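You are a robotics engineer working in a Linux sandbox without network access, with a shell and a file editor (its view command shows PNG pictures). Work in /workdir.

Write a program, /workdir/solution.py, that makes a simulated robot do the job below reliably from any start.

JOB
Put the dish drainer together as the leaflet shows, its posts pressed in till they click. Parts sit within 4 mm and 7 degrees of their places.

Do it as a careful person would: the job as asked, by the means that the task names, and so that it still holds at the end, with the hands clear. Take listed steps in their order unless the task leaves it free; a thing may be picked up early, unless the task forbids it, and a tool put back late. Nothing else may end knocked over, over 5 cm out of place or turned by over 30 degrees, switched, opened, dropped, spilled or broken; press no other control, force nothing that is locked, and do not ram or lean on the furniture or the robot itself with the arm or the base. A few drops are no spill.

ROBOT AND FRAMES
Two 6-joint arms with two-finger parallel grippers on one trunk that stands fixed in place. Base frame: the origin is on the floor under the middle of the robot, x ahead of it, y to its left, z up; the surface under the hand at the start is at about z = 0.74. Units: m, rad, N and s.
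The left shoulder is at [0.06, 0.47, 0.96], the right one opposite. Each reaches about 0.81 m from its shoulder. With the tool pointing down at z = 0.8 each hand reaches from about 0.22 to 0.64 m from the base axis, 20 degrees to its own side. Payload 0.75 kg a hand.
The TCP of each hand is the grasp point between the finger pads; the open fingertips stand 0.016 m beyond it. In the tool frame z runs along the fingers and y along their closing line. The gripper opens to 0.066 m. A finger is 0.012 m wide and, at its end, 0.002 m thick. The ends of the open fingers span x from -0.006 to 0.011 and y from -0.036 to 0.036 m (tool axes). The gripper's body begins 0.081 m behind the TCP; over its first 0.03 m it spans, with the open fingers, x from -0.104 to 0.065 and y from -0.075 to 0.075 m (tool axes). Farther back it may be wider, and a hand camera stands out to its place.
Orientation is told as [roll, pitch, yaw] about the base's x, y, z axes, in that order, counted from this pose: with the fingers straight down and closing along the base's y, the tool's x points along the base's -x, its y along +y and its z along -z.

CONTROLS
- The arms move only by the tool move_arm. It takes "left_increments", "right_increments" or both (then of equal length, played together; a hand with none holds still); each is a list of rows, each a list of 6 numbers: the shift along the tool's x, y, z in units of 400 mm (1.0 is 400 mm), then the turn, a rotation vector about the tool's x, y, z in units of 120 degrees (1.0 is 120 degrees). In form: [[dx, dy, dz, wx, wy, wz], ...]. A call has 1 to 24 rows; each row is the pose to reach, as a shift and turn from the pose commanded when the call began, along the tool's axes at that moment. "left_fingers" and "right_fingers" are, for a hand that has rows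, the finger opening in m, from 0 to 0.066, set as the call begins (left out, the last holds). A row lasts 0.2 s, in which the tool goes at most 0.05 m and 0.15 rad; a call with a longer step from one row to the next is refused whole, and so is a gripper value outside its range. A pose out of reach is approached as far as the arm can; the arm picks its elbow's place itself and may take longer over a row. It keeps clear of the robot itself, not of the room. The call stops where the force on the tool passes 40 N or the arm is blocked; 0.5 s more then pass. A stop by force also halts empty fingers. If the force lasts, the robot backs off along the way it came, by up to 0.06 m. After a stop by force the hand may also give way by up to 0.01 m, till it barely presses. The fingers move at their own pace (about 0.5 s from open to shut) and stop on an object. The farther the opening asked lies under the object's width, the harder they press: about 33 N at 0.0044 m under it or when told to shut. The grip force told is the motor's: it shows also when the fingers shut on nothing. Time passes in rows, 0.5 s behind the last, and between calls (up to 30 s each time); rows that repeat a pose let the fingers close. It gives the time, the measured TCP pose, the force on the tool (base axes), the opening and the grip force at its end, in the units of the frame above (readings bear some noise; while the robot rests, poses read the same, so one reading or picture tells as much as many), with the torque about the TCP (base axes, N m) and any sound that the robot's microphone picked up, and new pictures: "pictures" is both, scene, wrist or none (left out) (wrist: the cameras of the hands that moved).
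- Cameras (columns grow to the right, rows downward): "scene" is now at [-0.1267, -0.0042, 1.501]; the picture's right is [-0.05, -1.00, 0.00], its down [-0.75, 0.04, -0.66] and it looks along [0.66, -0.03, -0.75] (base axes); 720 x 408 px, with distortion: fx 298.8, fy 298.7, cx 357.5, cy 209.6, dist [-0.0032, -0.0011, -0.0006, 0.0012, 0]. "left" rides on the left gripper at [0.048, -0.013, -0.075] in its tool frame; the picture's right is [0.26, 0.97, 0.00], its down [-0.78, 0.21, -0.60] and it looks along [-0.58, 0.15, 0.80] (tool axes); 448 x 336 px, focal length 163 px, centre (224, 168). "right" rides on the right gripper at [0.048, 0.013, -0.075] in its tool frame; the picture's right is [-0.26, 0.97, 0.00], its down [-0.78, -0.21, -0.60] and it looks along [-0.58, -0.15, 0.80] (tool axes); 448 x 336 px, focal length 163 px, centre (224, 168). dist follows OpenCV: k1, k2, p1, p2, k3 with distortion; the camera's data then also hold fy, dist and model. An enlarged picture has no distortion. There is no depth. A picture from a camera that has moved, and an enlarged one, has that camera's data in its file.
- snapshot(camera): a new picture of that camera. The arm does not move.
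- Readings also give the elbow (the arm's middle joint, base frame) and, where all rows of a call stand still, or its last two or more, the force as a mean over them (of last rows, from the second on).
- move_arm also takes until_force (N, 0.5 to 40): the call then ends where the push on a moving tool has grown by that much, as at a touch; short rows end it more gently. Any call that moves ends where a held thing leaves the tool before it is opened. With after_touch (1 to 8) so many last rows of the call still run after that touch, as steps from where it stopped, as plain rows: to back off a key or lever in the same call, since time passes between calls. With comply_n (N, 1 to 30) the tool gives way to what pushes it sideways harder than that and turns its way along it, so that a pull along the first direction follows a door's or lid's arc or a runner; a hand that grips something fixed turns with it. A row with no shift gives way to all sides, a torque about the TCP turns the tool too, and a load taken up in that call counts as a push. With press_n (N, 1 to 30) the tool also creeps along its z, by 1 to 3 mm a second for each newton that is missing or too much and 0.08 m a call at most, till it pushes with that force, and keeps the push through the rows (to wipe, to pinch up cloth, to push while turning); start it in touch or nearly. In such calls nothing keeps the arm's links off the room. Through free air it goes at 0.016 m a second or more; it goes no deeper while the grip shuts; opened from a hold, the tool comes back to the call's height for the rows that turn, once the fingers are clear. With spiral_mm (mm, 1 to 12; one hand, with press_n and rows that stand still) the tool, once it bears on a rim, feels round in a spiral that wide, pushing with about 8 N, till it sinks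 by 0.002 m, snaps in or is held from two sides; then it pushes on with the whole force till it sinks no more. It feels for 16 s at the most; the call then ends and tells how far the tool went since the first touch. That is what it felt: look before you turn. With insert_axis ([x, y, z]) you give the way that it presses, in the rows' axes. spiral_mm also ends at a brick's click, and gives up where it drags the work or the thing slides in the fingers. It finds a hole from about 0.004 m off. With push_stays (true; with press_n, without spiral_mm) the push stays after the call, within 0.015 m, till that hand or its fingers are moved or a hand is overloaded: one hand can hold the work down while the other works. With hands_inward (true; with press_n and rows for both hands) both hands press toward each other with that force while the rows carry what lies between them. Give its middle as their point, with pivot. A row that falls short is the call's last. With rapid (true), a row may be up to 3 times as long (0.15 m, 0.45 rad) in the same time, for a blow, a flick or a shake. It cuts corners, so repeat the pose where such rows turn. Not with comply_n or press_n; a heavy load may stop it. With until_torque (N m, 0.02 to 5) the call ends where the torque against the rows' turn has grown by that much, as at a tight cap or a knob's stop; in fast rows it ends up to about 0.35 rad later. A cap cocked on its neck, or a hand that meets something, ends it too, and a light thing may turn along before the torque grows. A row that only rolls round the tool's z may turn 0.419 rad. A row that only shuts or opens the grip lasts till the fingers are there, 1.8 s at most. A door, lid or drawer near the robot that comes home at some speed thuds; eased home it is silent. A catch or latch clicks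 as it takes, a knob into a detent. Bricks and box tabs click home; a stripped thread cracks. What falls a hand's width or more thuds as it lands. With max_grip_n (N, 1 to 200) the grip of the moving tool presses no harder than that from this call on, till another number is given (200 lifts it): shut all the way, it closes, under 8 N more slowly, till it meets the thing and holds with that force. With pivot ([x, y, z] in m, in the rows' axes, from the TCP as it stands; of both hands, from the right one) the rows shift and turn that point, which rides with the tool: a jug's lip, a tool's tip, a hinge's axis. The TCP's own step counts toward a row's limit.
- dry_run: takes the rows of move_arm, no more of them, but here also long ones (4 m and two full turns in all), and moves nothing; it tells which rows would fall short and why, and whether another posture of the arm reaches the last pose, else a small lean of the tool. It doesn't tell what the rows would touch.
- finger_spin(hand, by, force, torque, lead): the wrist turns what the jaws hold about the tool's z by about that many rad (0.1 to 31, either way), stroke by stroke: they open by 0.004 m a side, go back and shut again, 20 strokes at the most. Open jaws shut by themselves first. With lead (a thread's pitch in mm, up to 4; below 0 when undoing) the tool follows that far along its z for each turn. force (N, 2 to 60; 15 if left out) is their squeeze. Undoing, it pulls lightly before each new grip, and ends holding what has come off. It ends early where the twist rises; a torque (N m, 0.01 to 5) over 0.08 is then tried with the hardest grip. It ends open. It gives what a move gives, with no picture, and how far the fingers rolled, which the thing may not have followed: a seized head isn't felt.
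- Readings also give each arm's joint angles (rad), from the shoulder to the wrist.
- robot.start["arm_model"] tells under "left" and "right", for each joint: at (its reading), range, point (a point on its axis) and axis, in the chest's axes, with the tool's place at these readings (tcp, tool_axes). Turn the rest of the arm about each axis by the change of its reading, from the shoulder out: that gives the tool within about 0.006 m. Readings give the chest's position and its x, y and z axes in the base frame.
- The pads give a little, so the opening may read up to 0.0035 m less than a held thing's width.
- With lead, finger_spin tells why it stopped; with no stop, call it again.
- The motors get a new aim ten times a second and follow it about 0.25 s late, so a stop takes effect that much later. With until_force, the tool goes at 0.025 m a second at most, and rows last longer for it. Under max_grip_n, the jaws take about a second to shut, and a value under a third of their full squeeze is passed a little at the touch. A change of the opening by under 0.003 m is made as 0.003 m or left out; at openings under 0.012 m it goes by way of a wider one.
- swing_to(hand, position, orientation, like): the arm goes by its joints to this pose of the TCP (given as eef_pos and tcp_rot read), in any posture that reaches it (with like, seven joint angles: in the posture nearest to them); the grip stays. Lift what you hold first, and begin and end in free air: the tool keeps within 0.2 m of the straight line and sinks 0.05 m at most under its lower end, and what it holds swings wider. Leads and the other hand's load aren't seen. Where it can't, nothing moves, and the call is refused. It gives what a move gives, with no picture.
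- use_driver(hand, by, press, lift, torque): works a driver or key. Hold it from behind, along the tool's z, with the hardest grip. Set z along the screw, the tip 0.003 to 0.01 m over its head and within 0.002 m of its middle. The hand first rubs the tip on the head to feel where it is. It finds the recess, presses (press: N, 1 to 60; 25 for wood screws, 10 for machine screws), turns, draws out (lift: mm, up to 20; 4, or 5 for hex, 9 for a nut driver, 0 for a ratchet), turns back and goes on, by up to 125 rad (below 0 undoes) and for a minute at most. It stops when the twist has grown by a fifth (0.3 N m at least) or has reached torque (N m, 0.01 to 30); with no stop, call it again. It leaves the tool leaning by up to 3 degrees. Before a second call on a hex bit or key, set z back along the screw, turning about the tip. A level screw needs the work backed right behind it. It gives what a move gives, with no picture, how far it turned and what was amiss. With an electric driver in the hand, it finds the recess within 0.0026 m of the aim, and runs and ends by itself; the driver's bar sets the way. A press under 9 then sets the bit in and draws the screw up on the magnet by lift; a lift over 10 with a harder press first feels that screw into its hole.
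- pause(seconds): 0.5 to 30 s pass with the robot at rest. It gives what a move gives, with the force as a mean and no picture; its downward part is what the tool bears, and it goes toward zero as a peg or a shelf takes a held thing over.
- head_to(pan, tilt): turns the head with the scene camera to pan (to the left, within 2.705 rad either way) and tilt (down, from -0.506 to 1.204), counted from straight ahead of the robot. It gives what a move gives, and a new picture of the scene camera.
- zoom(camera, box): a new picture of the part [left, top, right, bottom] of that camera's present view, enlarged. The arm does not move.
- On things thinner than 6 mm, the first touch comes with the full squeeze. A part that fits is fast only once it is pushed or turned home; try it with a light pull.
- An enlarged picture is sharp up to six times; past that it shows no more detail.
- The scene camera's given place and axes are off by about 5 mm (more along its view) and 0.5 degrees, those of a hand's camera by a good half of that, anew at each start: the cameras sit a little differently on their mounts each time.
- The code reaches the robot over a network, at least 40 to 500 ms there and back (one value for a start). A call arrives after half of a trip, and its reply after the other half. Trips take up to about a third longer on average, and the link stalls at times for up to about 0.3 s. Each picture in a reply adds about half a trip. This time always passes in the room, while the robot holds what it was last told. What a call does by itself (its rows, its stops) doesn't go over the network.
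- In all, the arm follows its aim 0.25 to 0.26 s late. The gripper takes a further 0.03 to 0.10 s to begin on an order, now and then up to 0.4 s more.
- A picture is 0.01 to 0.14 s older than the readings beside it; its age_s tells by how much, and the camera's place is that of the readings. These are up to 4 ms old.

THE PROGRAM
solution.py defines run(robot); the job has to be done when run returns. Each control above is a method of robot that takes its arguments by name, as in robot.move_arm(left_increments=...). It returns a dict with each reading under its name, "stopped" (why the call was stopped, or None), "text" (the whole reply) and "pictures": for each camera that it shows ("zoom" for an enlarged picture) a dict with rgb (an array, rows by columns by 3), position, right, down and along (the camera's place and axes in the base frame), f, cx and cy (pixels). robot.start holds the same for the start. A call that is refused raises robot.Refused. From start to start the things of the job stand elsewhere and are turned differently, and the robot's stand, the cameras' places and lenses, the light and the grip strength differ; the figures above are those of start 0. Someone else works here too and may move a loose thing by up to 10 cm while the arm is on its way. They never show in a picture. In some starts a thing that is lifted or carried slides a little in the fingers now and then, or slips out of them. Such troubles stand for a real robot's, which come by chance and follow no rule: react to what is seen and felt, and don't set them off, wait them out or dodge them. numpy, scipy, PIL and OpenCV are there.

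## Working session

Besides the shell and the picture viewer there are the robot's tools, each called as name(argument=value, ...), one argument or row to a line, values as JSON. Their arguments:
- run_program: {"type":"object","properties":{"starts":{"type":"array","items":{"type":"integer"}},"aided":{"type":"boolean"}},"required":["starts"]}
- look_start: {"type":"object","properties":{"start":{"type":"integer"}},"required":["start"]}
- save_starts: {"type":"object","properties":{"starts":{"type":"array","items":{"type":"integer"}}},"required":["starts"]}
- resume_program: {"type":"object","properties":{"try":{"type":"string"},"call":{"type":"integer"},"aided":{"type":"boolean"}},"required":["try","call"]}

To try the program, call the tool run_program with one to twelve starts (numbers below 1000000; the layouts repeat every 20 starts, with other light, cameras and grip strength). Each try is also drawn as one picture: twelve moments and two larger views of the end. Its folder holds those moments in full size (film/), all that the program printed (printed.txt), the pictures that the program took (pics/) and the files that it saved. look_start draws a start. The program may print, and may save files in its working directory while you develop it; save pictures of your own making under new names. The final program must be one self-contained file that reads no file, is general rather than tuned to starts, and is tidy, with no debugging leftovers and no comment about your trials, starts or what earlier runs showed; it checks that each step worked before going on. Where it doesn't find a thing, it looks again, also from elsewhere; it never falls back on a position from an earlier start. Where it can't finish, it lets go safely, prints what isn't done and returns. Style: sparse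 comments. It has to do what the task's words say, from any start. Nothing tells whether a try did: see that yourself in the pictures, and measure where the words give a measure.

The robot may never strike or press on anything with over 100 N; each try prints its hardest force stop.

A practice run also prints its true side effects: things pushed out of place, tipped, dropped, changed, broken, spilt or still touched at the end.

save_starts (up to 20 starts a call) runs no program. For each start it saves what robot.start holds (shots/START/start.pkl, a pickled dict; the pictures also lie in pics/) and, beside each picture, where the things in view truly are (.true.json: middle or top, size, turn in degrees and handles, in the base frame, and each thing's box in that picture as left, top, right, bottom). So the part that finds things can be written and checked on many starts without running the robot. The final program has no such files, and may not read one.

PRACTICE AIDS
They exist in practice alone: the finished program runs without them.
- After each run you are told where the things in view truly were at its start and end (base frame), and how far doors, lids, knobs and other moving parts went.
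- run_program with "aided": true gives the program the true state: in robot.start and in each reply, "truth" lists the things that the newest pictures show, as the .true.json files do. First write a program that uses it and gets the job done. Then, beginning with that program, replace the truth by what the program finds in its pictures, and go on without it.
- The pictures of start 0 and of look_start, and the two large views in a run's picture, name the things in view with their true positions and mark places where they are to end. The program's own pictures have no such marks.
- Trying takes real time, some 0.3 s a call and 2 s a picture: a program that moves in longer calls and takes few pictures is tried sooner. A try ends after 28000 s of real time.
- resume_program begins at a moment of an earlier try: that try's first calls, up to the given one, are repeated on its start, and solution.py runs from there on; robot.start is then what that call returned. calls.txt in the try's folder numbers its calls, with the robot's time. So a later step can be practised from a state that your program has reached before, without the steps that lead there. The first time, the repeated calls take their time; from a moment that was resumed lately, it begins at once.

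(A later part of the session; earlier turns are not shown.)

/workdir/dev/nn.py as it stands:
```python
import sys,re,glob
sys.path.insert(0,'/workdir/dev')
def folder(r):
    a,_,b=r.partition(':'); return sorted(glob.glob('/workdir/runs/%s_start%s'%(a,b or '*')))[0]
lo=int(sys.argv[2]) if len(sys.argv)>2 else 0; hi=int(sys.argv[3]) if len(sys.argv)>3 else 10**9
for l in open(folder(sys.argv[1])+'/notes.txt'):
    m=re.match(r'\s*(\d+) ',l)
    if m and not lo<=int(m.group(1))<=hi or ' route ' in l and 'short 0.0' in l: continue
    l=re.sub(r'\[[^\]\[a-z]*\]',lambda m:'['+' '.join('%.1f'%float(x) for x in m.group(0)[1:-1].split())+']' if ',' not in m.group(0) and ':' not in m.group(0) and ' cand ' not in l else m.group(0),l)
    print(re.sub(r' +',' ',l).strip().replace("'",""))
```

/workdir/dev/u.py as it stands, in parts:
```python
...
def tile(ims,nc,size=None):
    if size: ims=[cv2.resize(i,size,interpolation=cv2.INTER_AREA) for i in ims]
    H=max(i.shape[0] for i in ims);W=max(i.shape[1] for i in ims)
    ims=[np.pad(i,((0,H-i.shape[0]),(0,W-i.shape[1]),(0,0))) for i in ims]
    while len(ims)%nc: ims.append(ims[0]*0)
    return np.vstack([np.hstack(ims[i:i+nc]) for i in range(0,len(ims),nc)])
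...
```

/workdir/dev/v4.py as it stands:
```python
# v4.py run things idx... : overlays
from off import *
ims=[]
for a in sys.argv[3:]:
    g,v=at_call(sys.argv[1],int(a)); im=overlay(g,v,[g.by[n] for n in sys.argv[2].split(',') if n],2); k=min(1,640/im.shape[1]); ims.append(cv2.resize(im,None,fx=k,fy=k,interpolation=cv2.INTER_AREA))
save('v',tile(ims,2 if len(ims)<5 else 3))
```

View /workdir/pics/v.png

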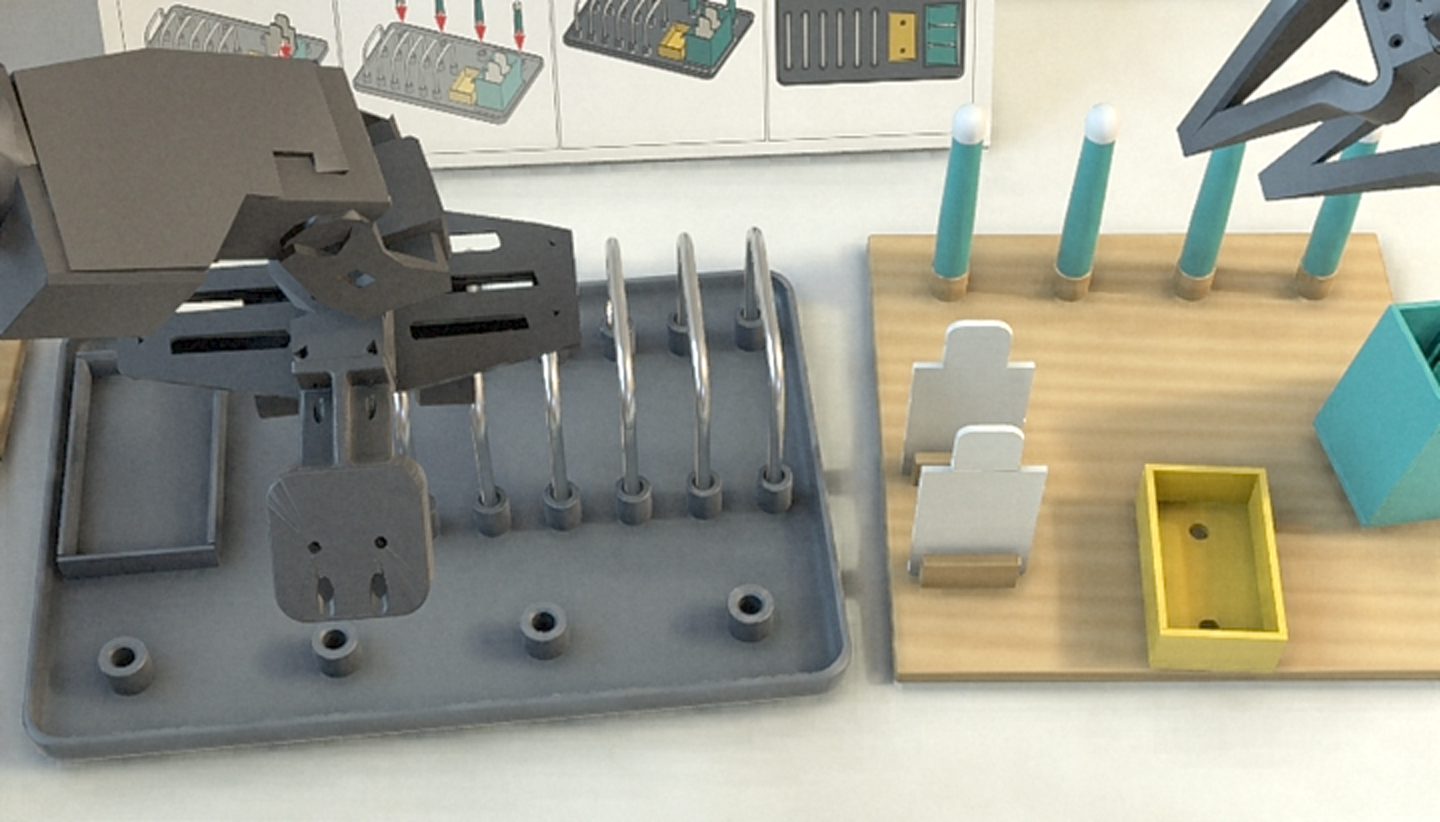

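```bash
cd /workdir/dev; echo 25; python nn.py 023:25 930 1000 | cut -c1-110; echo 38; python nn.py 023:38 50 90| cut -c1-110
```

```text
25
930 see post 4 [scene, right] 0 s0.81 n110 x0.4
930 PLACED post 4 [0.2 0.4 0.3]
933 see base [scene] 0 s0.68 n297 x0.4
934 see hoop board [scene] 0 s0.86 n351 x0.7
935 see post board [scene] 0 s0.62 n299 x1.5
936 see cutlery cup [scene] 0 s0.70 n316 x0.4
936 see cutlery cup [scene] 1 s0.74 n335 x1.8
937 see sponge dish [scene] 0 s0.89 n258 x0.8
938 see hoop 1 [scene] 0 s0.69 n126 x0.9
939 see hoop 2 [scene] 0 s0.68 n130 x0.2
940 see hoop 3 [scene] 0 s0.68 n126 x1.3
941 see hoop 4 [scene] 0 s0.72 n128 x0.2
942 see hoop 5 [scene] 0 s0.71 n130 x0.5
943 see hoop 6 [scene] 0 s0.83 n127 x0.2
944 see divider 1 [scene] 0 s0.98 n40 x1.2
945 see divider 2 [scene] 0 s0.99 n41 x0.9
946 see post 1 [scene] 0 s0.91 n63 x0.7
947 see post 2 [scene] 0 s0.86 n65 x0.2
948 see post 3 [scene] 0 s0.85 n65 x0.3
949 see post 4 [scene] 0 s0.85 n63 x0.5
949 FETCH cutlery cup right 0.81 lean 1 [0.0 3.0 66.0]
954 see base [scene] 0 s0.64 n271 x0.5
954 see cutlery cup [right, scene] 0 s0.67 n422 x2.4
954 see cutlery cup [right, scene] 1 s0.68 n448 x2.5
961 grip 55.2 [-0.0 -0.7 -2.0] [0.2 -0.1 -0.2]
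962 draw h 0.0 [0.0 0.0] [0.0 0.0 0.0] [-2.2 -3.2 3.7] [0.6 0.2 8.0 -2.6 -7.0 3.0]
963 draw h 1.5 [0.3 0.2] [0.1 -0.1 0.0] [-1.4 -1.7 -3.3] [0.6 -29.5 -0.8 -3.0 2.2 3.1]
964 draw h 2.9 [0.3 0.1] [0.1 -0.1 0.0] [-1.2 -1.4 -3.1] [0.5 -34.5 0.0 -3.3 4.5 3.0]
965 draw h 4.7 [0.3 0.3] [0.2 -0.1 0.0] [1.4 1.9 -3.7] [0.3 -39.1 1.6 -2.9 4.9 2.8]
966 draw h 7.2 [0.7 0.6] [0.3 -0.2 0.0] [-0.2 -0.3 -3.7] [-0.0 -45.4 8.7 -2.6 -1.8 2.2]
967 draw h 11.9 [0.5 0.6] [0.2 -0.2 0.0] [2.0 2.6 -3.4] [0.5 -46.2 12.7 -3.6 -3.7 2.8]
968 draw h 18.8 [-0.2 -0.5] [-0.1 0.1 0.0] [4.7 6.1 -2.5] [-0.0 -40.6 11.7 -2.8 2.4 1.9]
970 see base [right, scene] 0 s0.67 n288 x0.8
970 host moved [-0.2 0.1 0.4] [-0.1 -0.1 0.0]
971 draw h 23.6 [-0.8 -0.9] [-0.2 0.2 0.0] [0.0 0.5 -3.7] [0.0 -41.5 1.6 -2.2 1.3 1.6]
973 see base [right, scene] 0 s0.66 n303 x1.2
973 host moved [-0.3 0.1 0.6] [-0.1 -0.1 0.0]
977 DELIVER cutlery cup inf ()
977 TROUBLE the cutlery cup cannot be brought to its place
981 see base [scene] 0 s0.67 n327 x0.3
982 see hoop board [scene] 0 s0.87 n351 x0.5
983 see post board [scene] 0 s0.64 n299 x0.9
983 DELIVER cutlery cup 0.23 True
984 route right h 0.96 short 7.7
989 see base [right, scene, left] 0 s0.63 n298 x1.1
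989 see cutlery cup [right, scene, left] 0 s0.80 n403 x2.1
989 standing [3.8 30.8 1.2]
994 feed over 7.0 off 0.7 [0.4 0.4] [0.1 -0.3 0.1] [5.8 8.5 -2.2] [-0.6 -43.4 15.2 -5.4 -4.9 1.0]
995 feed over 7.4 off 0.5 [0.2 0.3] [0.1 -0.3 0.1] [2.2 3.2 -2.4] [-0.5 -42.2 19.4 -5.5 -11.0 0.4]
996 feed over 7.8 off 0.3 [0.1 0.2] [0.0 -0.3 0.0] [2.5 3.7 -2.2] [-0.3 -37.7 17.1 -5.9 -11.5 0.9]
997 feed over 6.2 off 0.6 [-0.4 -0.3] [-0.2 -0.2 0.1] [4.5 6.0 -1.6] [-0.0 -36.3 14.0 -6.1 -6.4 0.0]
998 feed over 4.7 off 0.1 [-0.0 0.1] [-0.2 -0.2 0.1] [5.2 7.0 -1.7] [-0.1 -33.1 8.0 -6.0 -2.4 -0.7]
999 feed over 5.0 off 0.4 [-0.3 -0.0] [-0.2 -0.0 0.1] [1.0 1.0 -2.4] [-0.2 -29.6 7.1 -4.9 -3.0 -1.7]
1000 feed over 5.4 off 1.5 [-1.2 -0.8] [-0.4 0.0 0.0] [3.6 4.4 -1.5] [0.6 -29.1 12.8 -5.5 -5.6 -0.5]
38
50 draw h 18.2 [0.6 -0.4] [-0.1 -0.0 -0.2] [3.2 -1.8 -3.0] [-0.7 -33.5 3.5 -3.2 0.1 1.3]
51 draw h 22.3 [0.6 -0.0] [-0.1 -0.3 -0.0] [0.3 -0.1 -3.2] [-0.8 -38.4 4.3 -3.9 -8.1 1.5]
52 draw h 26.7 [2.2 -1.2] [-0.2 -0.5 0.1] [0.3 -0.8 -3.3] [-0.3 -38.5 3.9 -4.1 -5.4 2.6]
53 draw h 33.2 [1.3 0.1] [0.2 -0.3 0.1] [0.9 0.0 -2.9] [0.7 -34.1 -2.2 -8.3 -2.9 5.5]
55 see hoop board [left, scene] 0 s0.70 n429 x0.9
55 host moved [0.1 -0.2 -0.0] [-0.1 0.1 -0.1]
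56 DELIVER hoop 1 0.01 True
61 see base [left, scene, right] 0 s0.83 n905 x2.0
61 see hoop 1 [left, scene, right] 0 s0.83 n218 x1.4
61 standing [0.9 37.1 0.9]
62 feed over 9.4 off 0.9 [-0.2 0.8] [0.2 -0.6 0.1] [-0.2 2.4 1.7] [3.5 7.5 6.6 -3.6 -2.4 3.9]
63 feed over 5.4 off 1.1 [0.7 -0.8] [-0.4 -0.7 0.0] [-1.2 3.3 -0.1] [1.5 2.3 7.5 -0.2 -5.9 1.0]
64 feed over 5.2 off 1.2 [0.7 -1.0] [-0.5 -0.6 0.0] [-0.9 2.2 0.7] [1.0 3.1 10.7 -0.1 -13.1 1.5]
65 feed over 4.6 off 0.8 [0.4 -0.7] [-0.5 -0.6 0.0] [-0.7 1.1 0.6] [1.3 3.2 13.8 -0.8 -17.9 2.9]
66 feed over 3.2 off 0.4 [0.3 -0.3] [-0.4 -0.7 -0.1] [-0.1 0.8 1.0] [1.5 3.3 13.9 -1.8 -17.8 1.9]
67 feed over -0.2 off 0.7 [-0.6 0.1] [-0.2 -0.1 -0.1] [0.9 -1.2 0.6] [-1.1 3.0 5.0 7.5 -4.0 -8.5]
68 feed over -1.1 off 0.7 [-0.6 0.3] [-0.1 -0.1 -0.1] [0.8 -1.2 1.4] [-0.9 4.4 4.7 7.7 -3.2 -8.2]
69 feed over -2.1 off 1.4 [0.9 0.7] [-0.2 -0.4 0.3] [-0.5 0.9 0.3] [-1.4 5.9 4.6 3.6 -4.6 -1.1]
70 feed over -2.5 off 0.8 [0.6 0.1] [-0.2 -0.4 0.3] [-1.0 1.4 0.7] [-0.8 8.1 4.6 2.2 -7.0 2.4]
71 feed over -3.8 off 0.7 [0.4 0.3] [-0.2 -0.4 0.3] [-0.3 1.1 1.4] [-0.7 7.7 6.2 1.3 -8.2 5.0]
72 feed over -5.8 off 1.0 [0.2 0.7] [-0.2 -0.4 0.3] [-0.3 0.6 1.1] [-0.9 5.7 7.9 0.8 -7.8 6.7]
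75 see base [left, scene, right] 0 s0.79 n714 x1.0
75 see hoop 1 [left, scene, right] 0 s0.78 n194 x0.8
75 standing [0.6 12.0 0.3]
76 sink h 10.9 [-0.1 -0.3] [-0.4 -0.0 0.1] [-1.4 0.7 0.7]
77 sink h 6.8 [-0.3 1.2] [-0.2 0.0 0.2] [0.3 -0.4 1.3]
78 sink h 2.8 [0.2 0.4] [-0.1 0.0 0.2] [0.4 -1.2 1.1]
79 sink h 0.9 [0.0 0.1] [-0.2 0.0 0.1] [0.2 -0.4 1.4]
80 sink h -0.6 [-0.5 0.2] [-0.1 0.1 -0.1] [-0.3 -0.3 2.7]
81 sink h -0.9 [-0.3 0.6] [0.1 -0.0 -0.2] [-1.8 0.8 8.2]
88 see hoop 1 [scene, left] 0 s0.63 n98 x1.2
88 see hoop 1 [scene, left] 1 s0.71 n101 x1.4
88 PLACED hoop 1 [7.5 -1.3 4.7]
88 FETCH hoop 1 left 0.06 lean 11 [0.0 44.1 79.9]
```

```bash
cd /workdir/dev; python nn.py 023:24 86 104 | grep -v route| cut -c1-110; python nn.py 023:29 776 792 | cut -c1-110; python v4.py 023:38 "hoop 1" 87 88 && cp ../pics/v.png ../pics/va.png;  python v4.py 023:24 "hoop 1" 88 89 && cp ../pics/v.png ../pics/vb.png; python v4.py 023:29 "post 3" 783 784 && cp ../pics/v.png ../pics/vc.png; cat > cat.py <<'E'
import cv2,sys
from u import tile
cv2.imwrite('/workdir/pics/v.png',tile([cv2.imread('/workdir/pics/v%s.png'%c) for c in sys.argv[1]],1))
E
python cat.py abc
```

```text
89 see hoop 1 [scene, left] 0 s0.51 n125 x0.6
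89 see hoop 1 [scene, left] 1 s0.51 n124 x1.0
89 TROUBLE the hoop 1 is not seen in its place
93 see base [scene] 0 s0.81 n539 x0.7
94 see hoop board [scene] 0 s0.84 n328 x0.6
95 see post board [scene] 0 s0.76 n218 x0.5
96 see cutlery cup [scene] 0 s0.93 n338 x0.0
97 see sponge dish [scene] 0 s0.76 n260 x0.2
98 see hoop 1 [scene] 0 s0.87 n128 x0.9
98 FETCH hoop 2 left 1.14 lean 30 [0.0 39.9 81.5]
102 see hoop board [scene] 0 s0.79 n216 x0.6
102 see hoop 2 [left, scene] 0 s0.74 n146 x0.8
776 press [1.0 1.6 -0.4] [0.7 1.2 18.6] [-1.7 42.4 19.9 -3.2 -5.0 -5.4]
777 TEXT None [heard: snap]
777 press [1.1 1.1 -1.4] [-0.6 0.0 20.8] [-0.8 48.7 22.5 -3.3 -5.2 3.3]
784 see post 3 [scene, right] 0 s0.49 n121 x0.8
784 see post 3 [scene, right] 1 s0.53 n121 x0.3
784 TROUBLE the post 3 is not seen in its place
787 see base [scene] 0 s0.53 n282 x0.5
787 see base [scene] 1 s0.55 n273 x0.7
788 see hoop board [scene] 0 s0.75 n320 x1.8
789 see post board [scene] 0 s0.72 n295 x2.0
790 see post 3 [scene] 0 s0.86 n67 x0.5
790 FETCH post 4 right 0.00 lean 0 [3.0 0.0 88.0]
```

View /workdir/pics/v.png

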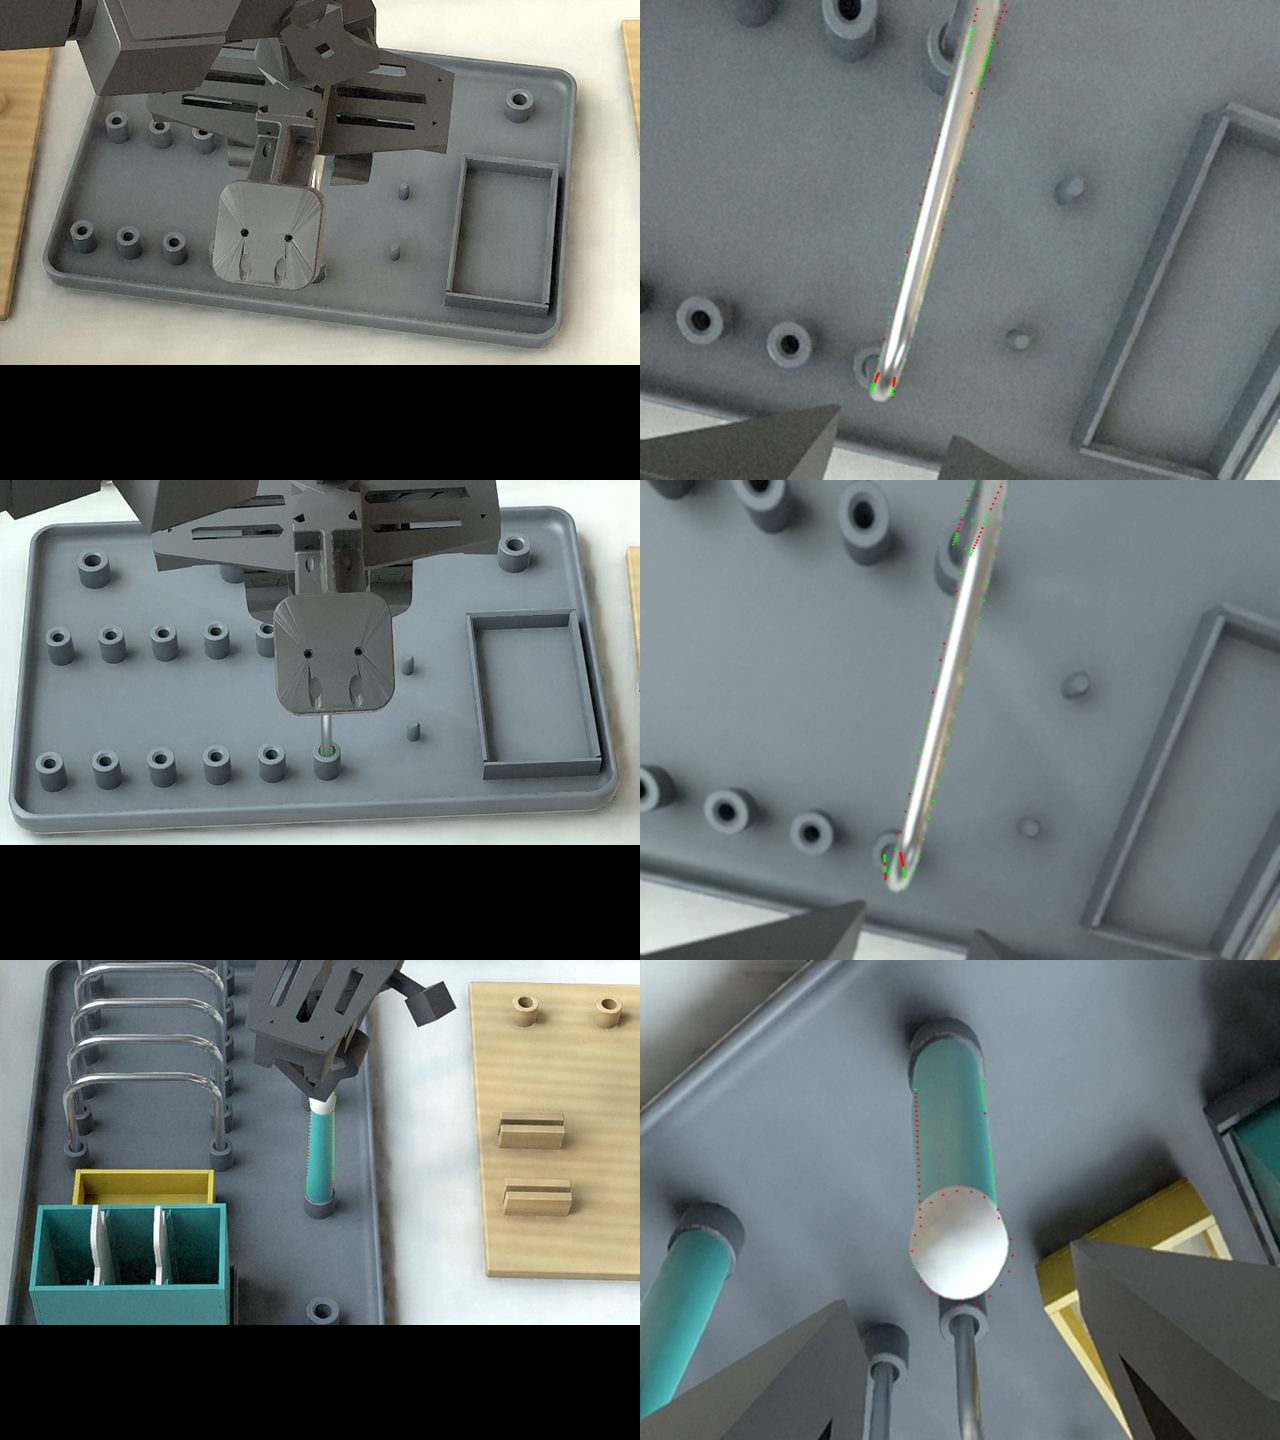

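```bash
cd /workdir/dev; echo 27; python nn.py 023:27 315 354 | cut -c1-110; echo 35; python nn.py 023:35 674 705| cut -c1-110; python nn.py 023:35 896 945| cut -c1-110
```

```text
27
315 see hoop 5 [scene, left] 0 s0.57 n95 x0.8
315 see hoop 5 [scene, left] 1 s0.55 n91 x0.9
315 PLACED hoop 5 [1.1 0.1 0.3]
315 FETCH hoop 6 left 1.38 lean 10 [0.0 44.1 79.9]
319 see hoop board [scene] 0 s0.76 n346 x1.4
319 see hoop 6 [left, scene] 0 s0.69 n194 x0.7
326 grip 4.9 [-0.8 0.5 -1.5] [-0.1 -0.1 0.2]
327 draw h 0.0 [0.0 0.0] [0.0 0.0 0.0] [3.7 1.1 12.3] [0.3 6.1 8.3 -5.0 -4.2 3.0]
328 draw h 2.1 [2.1 1.1] [0.2 -0.5 -0.1] [-0.3 0.0 -3.2] [0.7 -30.2 -2.6 -8.3 -1.8 2.8]
329 draw h 5.5 [0.3 0.7] [0.1 -0.0 -0.1] [2.3 0.3 -3.3] [0.8 -29.9 -4.8 -9.4 7.2 2.1]
330 draw h 8.7 [0.0 0.5] [0.2 0.1 -0.1] [2.7 -0.1 -3.2] [1.9 -30.3 -6.8 -12.0 11.1 4.0]
331 draw h 12.4 [2.0 0.9] [0.1 -0.2 -0.1] [0.5 -0.1 -3.5] [1.0 -28.9 -11.4 -12.4 10.2 2.8]
333 see hoop board [left, scene] 0 s0.70 n404 x0.7
333 host moved [-0.5 -0.4 0.6] [0.2 0.0 0.0]
334 draw h 15.8 [2.5 0.5] [0.1 -0.3 -0.1] [-0.5 -0.1 -3.1] [1.7 -29.4 -14.4 -13.2 9.4 3.1]
335 draw h 19.4 [1.2 0.2] [0.1 -0.3 0.1] [-1.3 -0.4 -3.8] [2.0 -32.5 -11.8 -13.6 6.6 5.9]
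336 draw h 23.5 [0.7 0.0] [0.1 -0.3 0.2] [-0.8 0.4 -3.6] [2.2 -34.6 -8.8 -13.9 2.6 9.5]
337 draw h 28.3 [0.0 -0.1] [0.1 -0.0 0.1] [0.1 -0.1 -3.2] [2.6 -32.3 -8.8 -14.3 2.1 10.4]
338 draw h 33.2 [-0.9 -0.3] [0.1 0.2 0.1] [0.2 -0.0 -3.2] [3.5 -30.2 -7.7 -15.3 2.6 13.0]
340 see hoop board [left, scene] 0 s0.70 n413 x1.8
340 host moved [-1.2 -0.3 2.9] [0.1 0.1 -0.2]
341 sink h 33.5 [-1.7 0.2] [0.2 0.5 0.1] [2.2 0.3 -1.2]
342 sink h 26.9 [-2.2 0.6] [0.2 0.7 0.1] [1.5 0.1 3.3]
343 sink h 17.4 [-1.8 0.7] [0.2 0.3 0.1] [0.8 0.1 1.4]
344 sink h 9.0 [-1.0 0.6] [0.2 0.4 0.2] [0.7 0.3 1.8]
345 sink h 2.3 [-0.9 0.6] [0.2 0.3 0.2] [1.9 0.1 1.2]
346 sink h 0.3 [-1.3 0.4] [-0.1 0.4 -0.3] [0.6 -0.3 2.1]
347 sink h -0.2 [-1.3 0.2] [-0.2 0.4 -0.3] [-2.0 -0.3 7.2]
354 see hoop 6 [scene, left] 0 s0.67 n195 x0.9
354 PLACED hoop 6 [0.4 0.5 0.7]
354 TROUBLE the hoop 6 binds in its seat
35
674 see post 1 [scene, right] 0 s0.88 n104 x0.6
674 PLACED post 1 [0.1 0.9 0.2]
674 FETCH post 1 left 1.23 lean 40 [-0.3 0.0 89.0]
678 see base [scene] 0 s0.65 n305 x0.5
678 see post 1 [left, scene] 0 s0.78 n87 x0.7
688 grip 29.6 [2.0 -2.2 5.7] [-0.6 -0.7 0.1]
693 TROUBLE the hand did not get hold of the post 1
696 see base [scene] 0 s0.70 n305 x0.5
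697 see hoop board [scene] 0 s0.79 n351 x1.7
698 see post board [scene] 0 s0.70 n284 x1.2
699 see post 1 [scene] 0 s0.90 n64 x0.4
699 FETCH post 1 left 1.22 lean 45 [-0.7 0.0 89.0]
703 see base [scene] 0 s0.66 n290 x0.3
703 see post 1 [left, scene] 0 s0.82 n111 x0.2
896 DELIVER post 4 0.00 True
900 see base [right, scene, left] 0 s0.68 n254 x1.2
900 see post 4 [right, scene, left] 0 s0.88 n143 x0.9
900 standing [1.4 35.1 0.4]
902 feed over 7.6 off 2.0 [1.3 -1.4] [-0.0 -0.2 -0.2] [2.1 1.4 1.6] [-1.5 6.0 1.5 -8.7 -2.8 4.6]
903 feed over 6.7 off 1.6 [0.6 -1.5] [-0.1 -0.1 -0.2] [1.3 0.6 1.4] [-1.0 7.6 -0.2 -12.0 0.2 5.0]
904 feed over 5.8 off 1.0 [0.5 -0.9] [0.0 -0.1 -0.2] [-2.8 -1.3 0.5] [-0.9 7.2 3.1 -12.4 -6.2 3.7]
905 feed over 3.5 off 1.3 [-0.6 1.1] [0.5 0.0 -0.3] [-4.3 -3.0 0.2] [-0.8 3.7 7.7 -5.6 -10.4 3.6]
906 feed over 2.5 off 1.4 [-0.6 1.2] [0.5 0.0 -0.3] [-3.6 -2.9 0.5] [-0.6 4.7 7.4 -3.6 -11.2 4.3]
907 feed over 1.5 off 1.2 [-0.6 1.0] [0.5 0.0 -0.3] [-1.5 -1.3 1.2] [-0.8 5.0 8.6 -1.3 -12.8 4.4]
908 feed over -0.1 off 0.6 [0.6 -0.1] [0.2 -0.3 -0.0] [-2.1 -1.4 1.0] [-0.4 4.8 9.0 -6.4 -14.6 2.8]
909 feed over -1.1 off 0.2 [-0.1 -0.2] [0.2 -0.2 -0.1] [-1.4 -0.8 1.2] [0.1 4.9 10.0 -7.2 -14.2 3.5]
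910 feed over -2.3 off 0.2 [-0.0 -0.2] [0.2 -0.2 -0.1] [-2.4 -2.1 3.2] [0.0 5.8 9.2 -7.3 -13.9 3.4]
911 feed over -4.3 off 0.1 [-0.0 -0.1] [0.3 -0.3 -0.0] [-1.6 -0.9 1.3] [-0.3 3.2 12.9 -6.4 -16.6 2.4]
912 feed over -5.5 off 0.4 [-0.4 -0.1] [0.3 -0.3 -0.0] [-1.7 -0.9 1.4] [0.1 2.3 15.6 -6.8 -18.1 3.1]
915 see base [right, scene, left] 0 s0.59 n237 x1.1
915 see post 4 [right, scene, left] 0 s0.83 n119 x1.0
915 standing [0.1 7.5 0.7]
916 sink h 6.4 [0.1 0.0] [0.3 -0.6 0.1] [1.4 1.3 1.5]
917 sink h 5.1 [0.0 -0.1] [0.3 -0.5 0.1] [1.5 0.5 1.6]
918 sink h 2.3 [-0.3 -0.2] [0.3 -0.4 0.1] [1.0 0.7 1.7]
919 sink h 0.2 [-0.5 -0.3] [0.2 -0.2 0.1] [3.3 1.9 6.5]
919 press [0.0 0.0 0.0] [3.3 1.9 6.5] [-0.4 -0.8 19.8 -4.1 -17.9 0.6]
920 press [2.6 1.7 -0.4] [4.3 2.6 10.5] [-1.1 5.2 19.9 -3.7 -6.5 -0.1]
921 press [4.2 2.6 -0.7] [4.7 3.2 12.2] [-1.7 13.2 14.9 -3.8 1.5 -0.3]
928 see post 4 [scene, right] 0 s0.72 n110 x2.6
928 PLACED post 4 [4.0 -0.3 1.7]
928 FETCH post 4 right 0.16 lean 22 [1.4 0.0 88.8]
931 see base [scene] 0 s0.58 n265 x0.6
931 see post 4 [right, scene] 0 s0.69 n111 x0.8
938 grip 12.9 [-0.1 0.1 -0.6] [0.0 0.1 -0.0]
939 draw h 0.0 [0.0 0.0] [0.0 0.0 0.0] [-0.9 -0.6 1.1] [-0.3 3.9 4.6 -5.0 -7.3 3.0]
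940 draw h 2.7 [1.5 1.0] [0.3 -0.6 0.0] [-2.6 -1.4 -2.1] [0.7 -30.4 7.5 -8.5 -13.3 5.0]
941 draw h 2.5 [0.7 0.3] [0.1 -0.3 0.0] [6.0 4.4 -1.4] [1.0 -35.9 3.7 -9.4 -4.3 4.9]
942 draw h 2.8 [3.5 2.4] [0.6 -0.8 0.1] [0.5 0.5 -3.0] [0.3 -40.2 2.8 -7.9 -8.0 3.3]
943 draw h 7.8 [0.8 0.6] [0.3 -0.3 0.0] [3.7 2.7 -1.9] [0.1 -42.1 9.6 -7.5 -12.9 3.6]
944 draw h 13.2 [1.1 0.5] [0.2 -0.2 -0.0] [7.0 4.8 -1.8] [-0.1 -39.4 10.3 -8.1 -3.5 3.9]
```

```bash
cd /workdir/dev; python - <<'E'
import re,glob,numpy as np
np.set_printoptions(precision=1,suppress=True,linewidth=200)
for s in (20,24,29,35,25,33):
    seq=[];last=-9
    for l in open(f'/workdir/runs/023_start{s}/notes.txt'):
        if ' press ' in l:
            n=int(l.split()[0]); v=[np.array(x.split(),float) for x in re.findall(r'\[([^\]]*)\]',l)]
            if n>last+1: seq.append([n])
            last=n; seq[-1].append('%.0f,%.0f,%.1f|%.0f,%.0f,%.0f'%(*v[0],*v[1]))
    for q in seq: print(s,*q)
E
```

```text
20 720 0,0,0.0|1,-0,2 -0,0,-0.3|-2,2,6 -0,1,-0.4|1,-0,10 -2,1,-1.2|4,-3,15
20 830 0,0,0.0|-5,3,6 0,0,-0.1|1,-1,14 -0,1,-0.0|5,-3,16 -1,1,-1.0|2,-2,17
20 897 0,0,0.0|-8,-7,2 0,-0,-0.1|-2,-1,6 0,-0,-0.3|5,5,13 0,-0,-0.2|1,1,14 0,-0,-0.2|-3,-3,15 -0,-1,-1.1|4,3,18
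20 956 0,0,0.0|-5,-3,1 1,1,-0.4|-4,-3,5 1,1,-0.5|3,2,13 0,-0,-0.5|2,1,15 0,-0,-0.9|3,2,19
24 725 0,0,0.0|-5,2,3 -0,-0,-0.0|-3,1,6 -0,-0,-0.1|4,-1,15 -0,0,-0.1|-5,1,15 -0,1,-0.9|9,-5,18
24 777 0,0,0.0|-7,-7,3 0,0,-0.1|-4,-4,7 -0,-0,-0.4|-0,-1,13 -0,-1,-1.1|6,7,13
24 832 0,0,0.0|-1,-2,3 0,0,-0.1|3,2,8 0,0,-0.1|-2,-2,10 0,-0,-0.2|4,3,16 0,-0,-0.3|5,4,18 1,0,-0.6|2,2,20 1,-0,-1.3|7,5,19
24 891 0,0,0.0|1,1,1 1,1,-0.7|5,2,11 1,1,-0.7|2,1,11 1,1,-0.8|1,1,13 2,1,-0.9|1,0,16 1,-0,-2.4|2,1,21
29 657 0,0,0.0|-1,-1,3 0,-0,-0.1|1,1,8 1,0,-0.3|5,5,14 1,0,-0.3|1,1,14 1,0,-0.3|2,2,17 1,0,-0.4|1,1,19 0,-0,-2.5|6,5,22
29 713 0,0,0.0|1,1,3 -0,0,-0.1|-0,-1,7 -0,-0,-0.2|1,1,11 -0,-1,-0.4|1,2,16 -1,-1,-0.5|2,2,19 -0,-1,-1.3|5,5,18
29 772 0,0,0.0|-1,-1,5 -0,0,-0.1|2,2,11 0,1,-0.1|2,2,15 1,1,-0.3|1,1,17 1,2,-0.4|1,1,19 1,1,-1.4|-1,0,21
29 838 0,0,0.0|-0,-0,2 -0,0,-0.8|1,1,9 -0,0,-0.9|0,1,14 -0,0,-1.0|0,2,17 -1,0,-1.0|-1,-1,19 -0,0,-2.3|3,4,22
35 745 0,0,0.0|2,-1,1 -0,-0,-0.2|-2,1,7 -0,-0,-0.3|-2,0,11 -1,0,-0.5|0,-0,16 -1,1,-1.6|8,-4,18
35 804 0,0,0.0|-6,-6,2 1,2,-0.7|2,1,6 1,2,-0.9|-2,-2,11 1,1,-2.1|4,3,15
35 861 0,0,0.0|-6,-5,1 0,0,-0.2|-5,-4,4 1,1,-0.7|4,4,11 1,2,-0.7|3,2,12 1,2,-0.9|2,2,13 1,1,-1.9|-2,-2,15
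35 919 0,0,0.0|3,2,6 3,2,-0.4|4,3,11 4,3,-0.7|5,3,12
35 984 0,0,0.0|2,1,1 1,1,-1.1|5,3,10 2,1,-1.2|3,2,11 2,1,-1.2|-3,-3,11 1,-0,-2.5|0,0,16
25 687 0,0,0.0|-0,0,2 0,0,-0.2|2,-2,9 0,0,-0.3|0,-1,12 0,-0,-0.4|1,-1,17 -0,-0,-1.3|-2,3,18
25 800 0,0,0.0|1,-1,2 -0,0,-0.9|2,-1,9 0,-0,-1.0|1,-1,11 0,0,-1.0|1,-1,14 -0,0,-1.1|4,-3,18 -0,0,-1.1|0,0,19 -0,-0,-2.0|5,-4,19
25 860 0,0,0.0|1,1,3 0,1,-0.3|4,5,10 0,1,-0.3|2,3,11 0,1,-0.4|3,3,14 0,1,-0.4|-2,-1,14 -1,-1,-1.6|1,1,20
25 918 0,0,0.0|-6,-6,-0 0,-0,-0.6|-2,-2,4 -1,-1,-0.8|-0,-1,11 -1,-1,-0.9|5,4,16 -1,-1,-0.9|2,2,17 -0,-0,-1.9|3,2,20
33 694 0,0,0.0|4,-3,4 -0,0,0.0|2,-2,2 -0,1,-0.1|3,-2,6 -0,1,-0.2|3,-2,7 1,-0,-0.4|2,-2,11 1,-0,-0.4|2,-1,12 2,-1,-0.8|3,-2,16 2,-1,-0.8|-3,1,14 1,-0,-1.1|-0,0,17 -0,1,-2.3|1,-1,22
33 758 0,0,0.0|1,1,2 0,-0,-0.1|0,1,9 0,-0,-0.2|4,4,12 -0,-0,-0.1|-2,-3,13 -1,-2,-0.9|2,2,18 -2,-1,-2.0|6,7,17
33 864 0,0,0.0|0,-0,1 -1,-1,-0.2|-2,-2,7 -1,-1,-1.3|6,6,11
33 926 0,0,0.0|2,1,3 1,0,-0.4|3,2,12 2,1,-0.7|4,3,15 2,2,-0.8|2,1,14 1,-0,-2.1|-2,-3,20
```

```bash
cd /workdir/dev; cat d1.py; echo; python nn.py 023:38 201 304 | grep -vE "feed|sink|draw h" | cut -c1-100; python nn.py 023:33 770 873 | grep -vE "sink|draw h|press" | cut -c1-100
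```

```text
from off import *
L=load(sys.argv[1]); side=sys.argv[2]
for a in sys.argv[3:]:
    lo,hi=map(int,a.split('-')); g,_=replay(L,lo-1); arm=g.arms[side]; T0=None
    for i in range(lo,hi+1):
        n,k,r,v=L[i]
        if n!='move_arm': continue
        g.take(r); T=arm.pose
        if T0 is None: T0=T; q0=arm.q
        d=gap(T0,T)
        print(i,'w%.1f'%(arm.width/MM),'d',(d[:3]/MM).round(1),(d[3:]/DEG).round(1),'F',arm.force.round(1),'tq',np.array(r[side+'_ft_torque']),'dq',((arm.q-q0)*1e3).round(0),r['stopped'] or '')
    print()

201 see hoop 2 [scene, left] 0 s0.62 n132 x1.3
201 see hoop 2 [scene, left] 1 s0.55 n139 x0.9
201 PLACED hoop 2 [1.9 -0.3 0.4]
201 FETCH hoop 3 left 0.94 lean 30 [0.0 39.9 81.5]
206 see hoop board [scene] 0 s0.67 n329 x0.7
206 see hoop 3 [left, scene] 0 s0.71 n226 x0.5
213 grip 4.8 [0.4 -0.3 -0.9] [-0.1 0.2 -0.1]
221 see hoop board [left, scene] 0 s0.73 n485 x1.1
221 host moved [-0.2 0.1 -0.9] [0.0 0.0 -0.1]
227 see hoop board [left, scene] 0 s0.71 n505 x1.4
227 host moved [-0.0 0.1 -1.1] [0.0 0.0 -0.2]
228 DELIVER hoop 3 0.54 True
234 see base [left, scene, right] 0 s0.81 n747 x1.2
234 see hoop 3 [left, scene, right] 0 s0.71 n194 x1.3
234 standing [3.8 38.3 1.3]
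250 see base [left, scene, right] 0 s0.82 n695 x1.4
250 see hoop 3 [left, scene, right] 0 s0.72 n170 x0.8
250 standing [1.3 15.8 0.7]
262 see base [left, scene, right] 0 s0.82 n727 x1.3
262 see hoop 3 [left, scene, right] 0 s0.79 n184 x1.9
262 standing [1.6 28.4 1.7]
282 see base [left, scene, right] 0 s0.79 n657 x0.9
282 see hoop 3 [left, scene, right] 0 s0.75 n151 x2.0
282 standing [0.7 15.0 1.7]
290 see base [left, scene, right] 0 s0.78 n655 x0.9
290 see hoop 3 [left, scene, right] 0 s0.78 n143 x1.4
290 standing [1.1 14.0 2.9]
304 see hoop 3 [scene, left] 0 s0.72 n155 x0.6
304 PLACED hoop 3 [0.7 -0.1 0.3]
304 FETCH hoop 4 left 0.98 lean 30 [0.0 39.9 81.5]
770 see post 2 [scene, right] 0 s0.82 n90 x1.5
770 PLACED post 2 [1.5 0.2 0.3]
770 FETCH post 3 right 0.17 lean 20 [4.2 0.0 86.7]
774 see post board [scene] 0 s0.75 n289 x1.5
774 see post 3 [right, scene] 0 s0.81 n88 x1.7
782 grip 12.9 [-0.8 -1.7 -0.0] [0.1 0.1 0.0]
791 see post board [right, scene] 0 s0.65 n344 x1.8
791 host moved [0.8 0.2 -1.6] [-0.1 0.3 -0.1]
795 see post board [right, scene] 0 s0.65 n347 x1.7
795 host moved [1.1 0.1 -1.9] [-0.1 0.3 -0.1]
796 DELIVER post 3 0.00 True
801 see base [right, scene, left] 0 s0.67 n419 x1.1
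801 see post 3 [right, scene, left] 0 s0.77 n134 x0.8
801 standing [1.1 33.0 0.7]
806 feed over 7.2 off 1.2 [0.9 0.9] [0.3 -0.2 0.1] [3.0 2.8 -2.0] [0.7 -42.5 -0.0 -4.6 -3.2 0.8]
807 feed over 8.5 off 0.8 [0.8 -0.1] [0.1 -0.2 0.1] [1.3 1.4 -1.8] [0.3 -40.0 4.1 -6.7 -9.2 1.8]
808 feed over 9.3 off 0.7 [-0.0 -0.7] [-0.1 0.0 0.1] [2.7 3.2 -1.5] [1.2 -35.7 2.5 -9.5 -7.2 3.6]
809 feed over 10.4 off 2.1 [-1.9 -0.7] [-0.1 0.4 0.1] [3.2 3.1 -1.3] [0.5 -34.2 7.1 -2.9 -8.5 1.3]
810 feed over 10.9 off 2.9 [-2.5 -1.4] [-0.2 0.6 0.1] [4.7 4.5 -0.8] [0.1 -31.3 7.5 -0.3 -4.7 0.6]
811 feed over 11.1 off 2.8 [-1.4 -2.4] [-0.4 0.4 0.2] [-0.1 -0.5 -1.4] [0.1 -29.0 9.1 -4.6 -3.8 0.3]
812 feed over 11.3 off 2.0 [-0.8 -1.8] [-0.3 0.2 0.2] [-0.5 -0.1 -1.0] [0.3 -26.7 11.2 -6.4 -6.5 1.0
813 feed over 10.6 off 1.6 [-0.8 -1.3] [-0.3 0.2 0.2] [4.2 4.7 -0.2] [0.9 -23.9 8.8 -7.6 -3.5 1.6]
814 feed over 9.3 off 1.6 [-0.7 -1.5] [-0.3 0.4 0.2] [4.4 4.4 0.1] [-0.1 -21.5 4.4 -6.0 2.9 -0.6]
815 feed over 8.6 off 0.9 [0.0 0.9] [0.1 0.2 0.1] [0.0 0.1 -0.6] [0.5 -19.2 4.7 -4.4 -4.6 2.5]
816 feed over 7.4 off 0.9 [-0.2 0.9] [0.1 0.3 0.0] [4.4 4.4 0.1] [0.6 -17.2 1.3 -3.0 -2.2 2.4]
817 feed over 7.4 off 0.7 [-0.4 0.5] [-0.1 0.3 0.1] [3.2 3.5 0.2] [1.2 -15.5 3.0 -3.8 -5.0 3.5]
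818 feed over 7.4 off 0.8 [-0.7 -0.2] [-0.2 0.5 -0.0] [2.3 2.9 -0.1] [0.6 -12.6 1.4 -1.9 -2.3 3.6]
819 feed over 7.3 off 1.2 [-1.1 -0.6] [-0.3 0.5 -0.0] [3.3 3.5 0.1] [0.3 -10.9 2.4 -0.8 -1.9 3.4]
820 feed over 6.6 off 1.1 [-0.9 -0.6] [-0.3 0.4 0.1] [2.3 1.8 0.8] [1.0 -10.0 3.6 -2.2 -2.6 3.5]
821 feed over 4.0 off 0.3 [-0.2 -0.3] [-0.3 0.4 0.1] [2.9 2.5 0.2] [0.5 -8.0 -4.0 -1.3 4.9 2.6]
822 feed over 4.0 off 1.3 [0.6 -1.1] [-0.6 0.3 0.2] [-0.4 -0.3 -0.1] [0.4 -5.2 -4.3 -5.8 -3.0 1.3]
823 feed over 4.0 off 1.4 [0.6 -1.2] [-0.6 0.3 0.2] [-0.5 -0.3 0.3] [0.2 -3.6 -2.2 -7.9 -5.9 1.2]
824 feed over 4.1 off 1.6 [-1.0 -1.3] [-0.5 0.7 0.1] [0.5 0.2 0.6] [-0.4 -1.2 -2.9 -4.2 -1.7 1.1]
825 feed over 4.1 off 2.8 [-1.8 -2.1] [-0.7 0.8 0.0] [0.9 0.7 0.6] [0.4 -0.5 0.1 -6.5 0.8 3.2]
826 feed over 3.3 off 0.7 [-0.1 -0.7] [-0.4 0.6 0.1] [-4.3 -4.2 0.1] [-0.5 3.3 -3.1 -5.4 -1.5 1.6]
827 feed over 3.4 off 0.8 [-0.3 -0.8] [-0.4 0.6 0.1] [-4.1 -4.2 0.2] [-0.4 4.5 0.2 -6.3 -4.9 2.0]
828 feed over 1.4 off 0.8 [-0.3 -0.8] [-0.3 0.4 0.1] [-5.5 -5.5 -0.2] [-0.2 0.6 6.5 -7.7 -8.8 2.8]
829 feed over 1.4 off 1.5 [-0.8 -1.2] [-0.4 0.5 0.1] [-2.2 -1.8 0.7] [-0.2 1.9 8.7 -7.9 -9.0 2.8]
830 feed over 1.2 off 2.8 [-1.8 -2.1] [-0.6 0.8 0.1] [1.2 1.0 1.3] [-0.4 3.1 9.3 -7.0 -3.4 2.1]
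831 feed over -0.1 off 2.6 [-1.7 -2.0] [-0.6 0.9 -0.1] [-1.3 -0.7 4.3] [-1.0 6.1 3.9 -5.4 5.6 4.2]
832 feed over -0.1 off 2.8 [-2.0 -2.0] [-0.5 1.1 -0.0] [1.1 1.1 8.5] [-2.4 8.7 3.5 -0.4 9.0 -0.8]
833 feed over -0.2 off 2.0 [-1.5 -1.4] [-0.4 0.9 -0.1] [1.2 1.0 8.6] [-1.5 9.1 3.2 -2.3 16.7 2.6]
834 feed over -0.4 off 0.3 [0.3 0.1] [-0.1 0.5 -0.1] [2.3 2.6 8.6] [-1.6 9.1 5.0 -2.7 13.3 3.1]
837 see base [right, scene, left] 0 s0.65 n395 x1.2
837 see post 3 [right, scene, left] 0 s0.61 n138 x2.1
837 see post 3 [right, scene, left] 1 s0.68 n135 x0.6
837 see post 3 [right, scene, left] 2 s0.68 n135 x0.4
837 standing [2.7 12.8 2.7]
837 feed over -0.2 off 2.7 [-1.1 -2.5] [-2.0 1.8 0.2] [2.3 2.6 8.6] [-1.6 9.1 5.0 -2.7 13.3 3.1]
844 see base [right, scene, left] 0 s0.67 n420 x1.1
844 see post 3 [right, scene, left] 0 s0.71 n129 x2.6
844 standing [1.3 25.9 4.0]
847 feed over 8.6 off 1.2 [-1.1 0.4] [-0.4 0.3 0.2] [-5.5 -6.5 -0.5] [-0.0 8.4 -10.2 -7.0 7.0 0.0]
848 feed over 8.0 off 2.8 [-2.6 -1.1] [-0.5 0.4 0.2] [-3.6 -4.0 0.3] [-0.3 4.0 0.7 -4.7 -3.5 -0.2]
849 feed over 6.4 off 2.1 [-2.0 -0.6] [-0.4 0.3 0.2] [-5.2 -5.2 -0.1] [-0.1 2.6 3.7 -3.6 -4.7 0.3]
850 feed over 6.1 off 2.9 [-2.7 -1.2] [-0.5 0.4 0.2] [-0.0 0.2 1.2] [-0.2 4.9 2.6 -1.2 1.2 -0.1]
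851 feed over 3.8 off 1.4 [-0.7 -1.2] [-0.5 -0.1 0.2] [-1.9 -1.9 0.2] [-0.0 2.9 5.2 -5.6 -1.0 0.6]
852 feed over 2.7 off 0.7 [-0.3 -0.6] [-0.4 -0.1 0.2] [0.8 0.5 1.4] [0.4 4.3 4.2 -6.7 -0.9 1.1]
853 feed over 2.2 off 0.8 [-0.4 -0.6] [-0.4 -0.1 0.2] [0.2 0.8 1.1] [0.6 5.1 5.8 -7.1 -2.1 1.2]
854 feed over 1.3 off 1.3 [-0.9 -0.9] [-0.5 -0.1 0.2] [0.3 0.4 1.6] [0.8 6.1 5.7 -7.1 0.5 1.4]
855 feed over -2.6 off 0.2 [0.1 0.1] [-0.3 -0.2 0.2] [-0.0 0.5 1.0] [1.0 6.1 -1.9 -7.6 6.3 1.5]
856 feed over -2.8 off 0.1 [-0.0 0.1] [-0.3 -0.2 0.2] [-2.1 -1.6 1.5] [0.7 6.8 1.1 -6.5 -6.0 0.7]
857 feed over -4.1 off 0.4 [-0.3 -0.2] [-0.3 -0.0 0.1] [-2.3 -1.9 1.3] [-0.2 7.5 0.2 -4.1 -3.9 0.8]
858 feed over -5.9 off 0.4 [-0.3 -0.1] [-0.3 -0.0 0.2] [-2.5 -2.0 1.1] [-0.2 7.7 -1.4 -3.4 -1.9 -1.4
861 see base [right, scene, left] 0 s0.65 n410 x0.9
861 see post 3 [right, scene, left] 0 s0.73 n116 x1.1
861 standing [0.2 7.4 0.3]
866 TEXT None [heard: snap]
873 see post 3 [scene, right] 0 s0.78 n85 x0.3
873 PLACED post 3 [0.1 0.0 0.3]
873 FETCH post 4 right 0.01 lean 5 [2.6 0.0 88.2]
```

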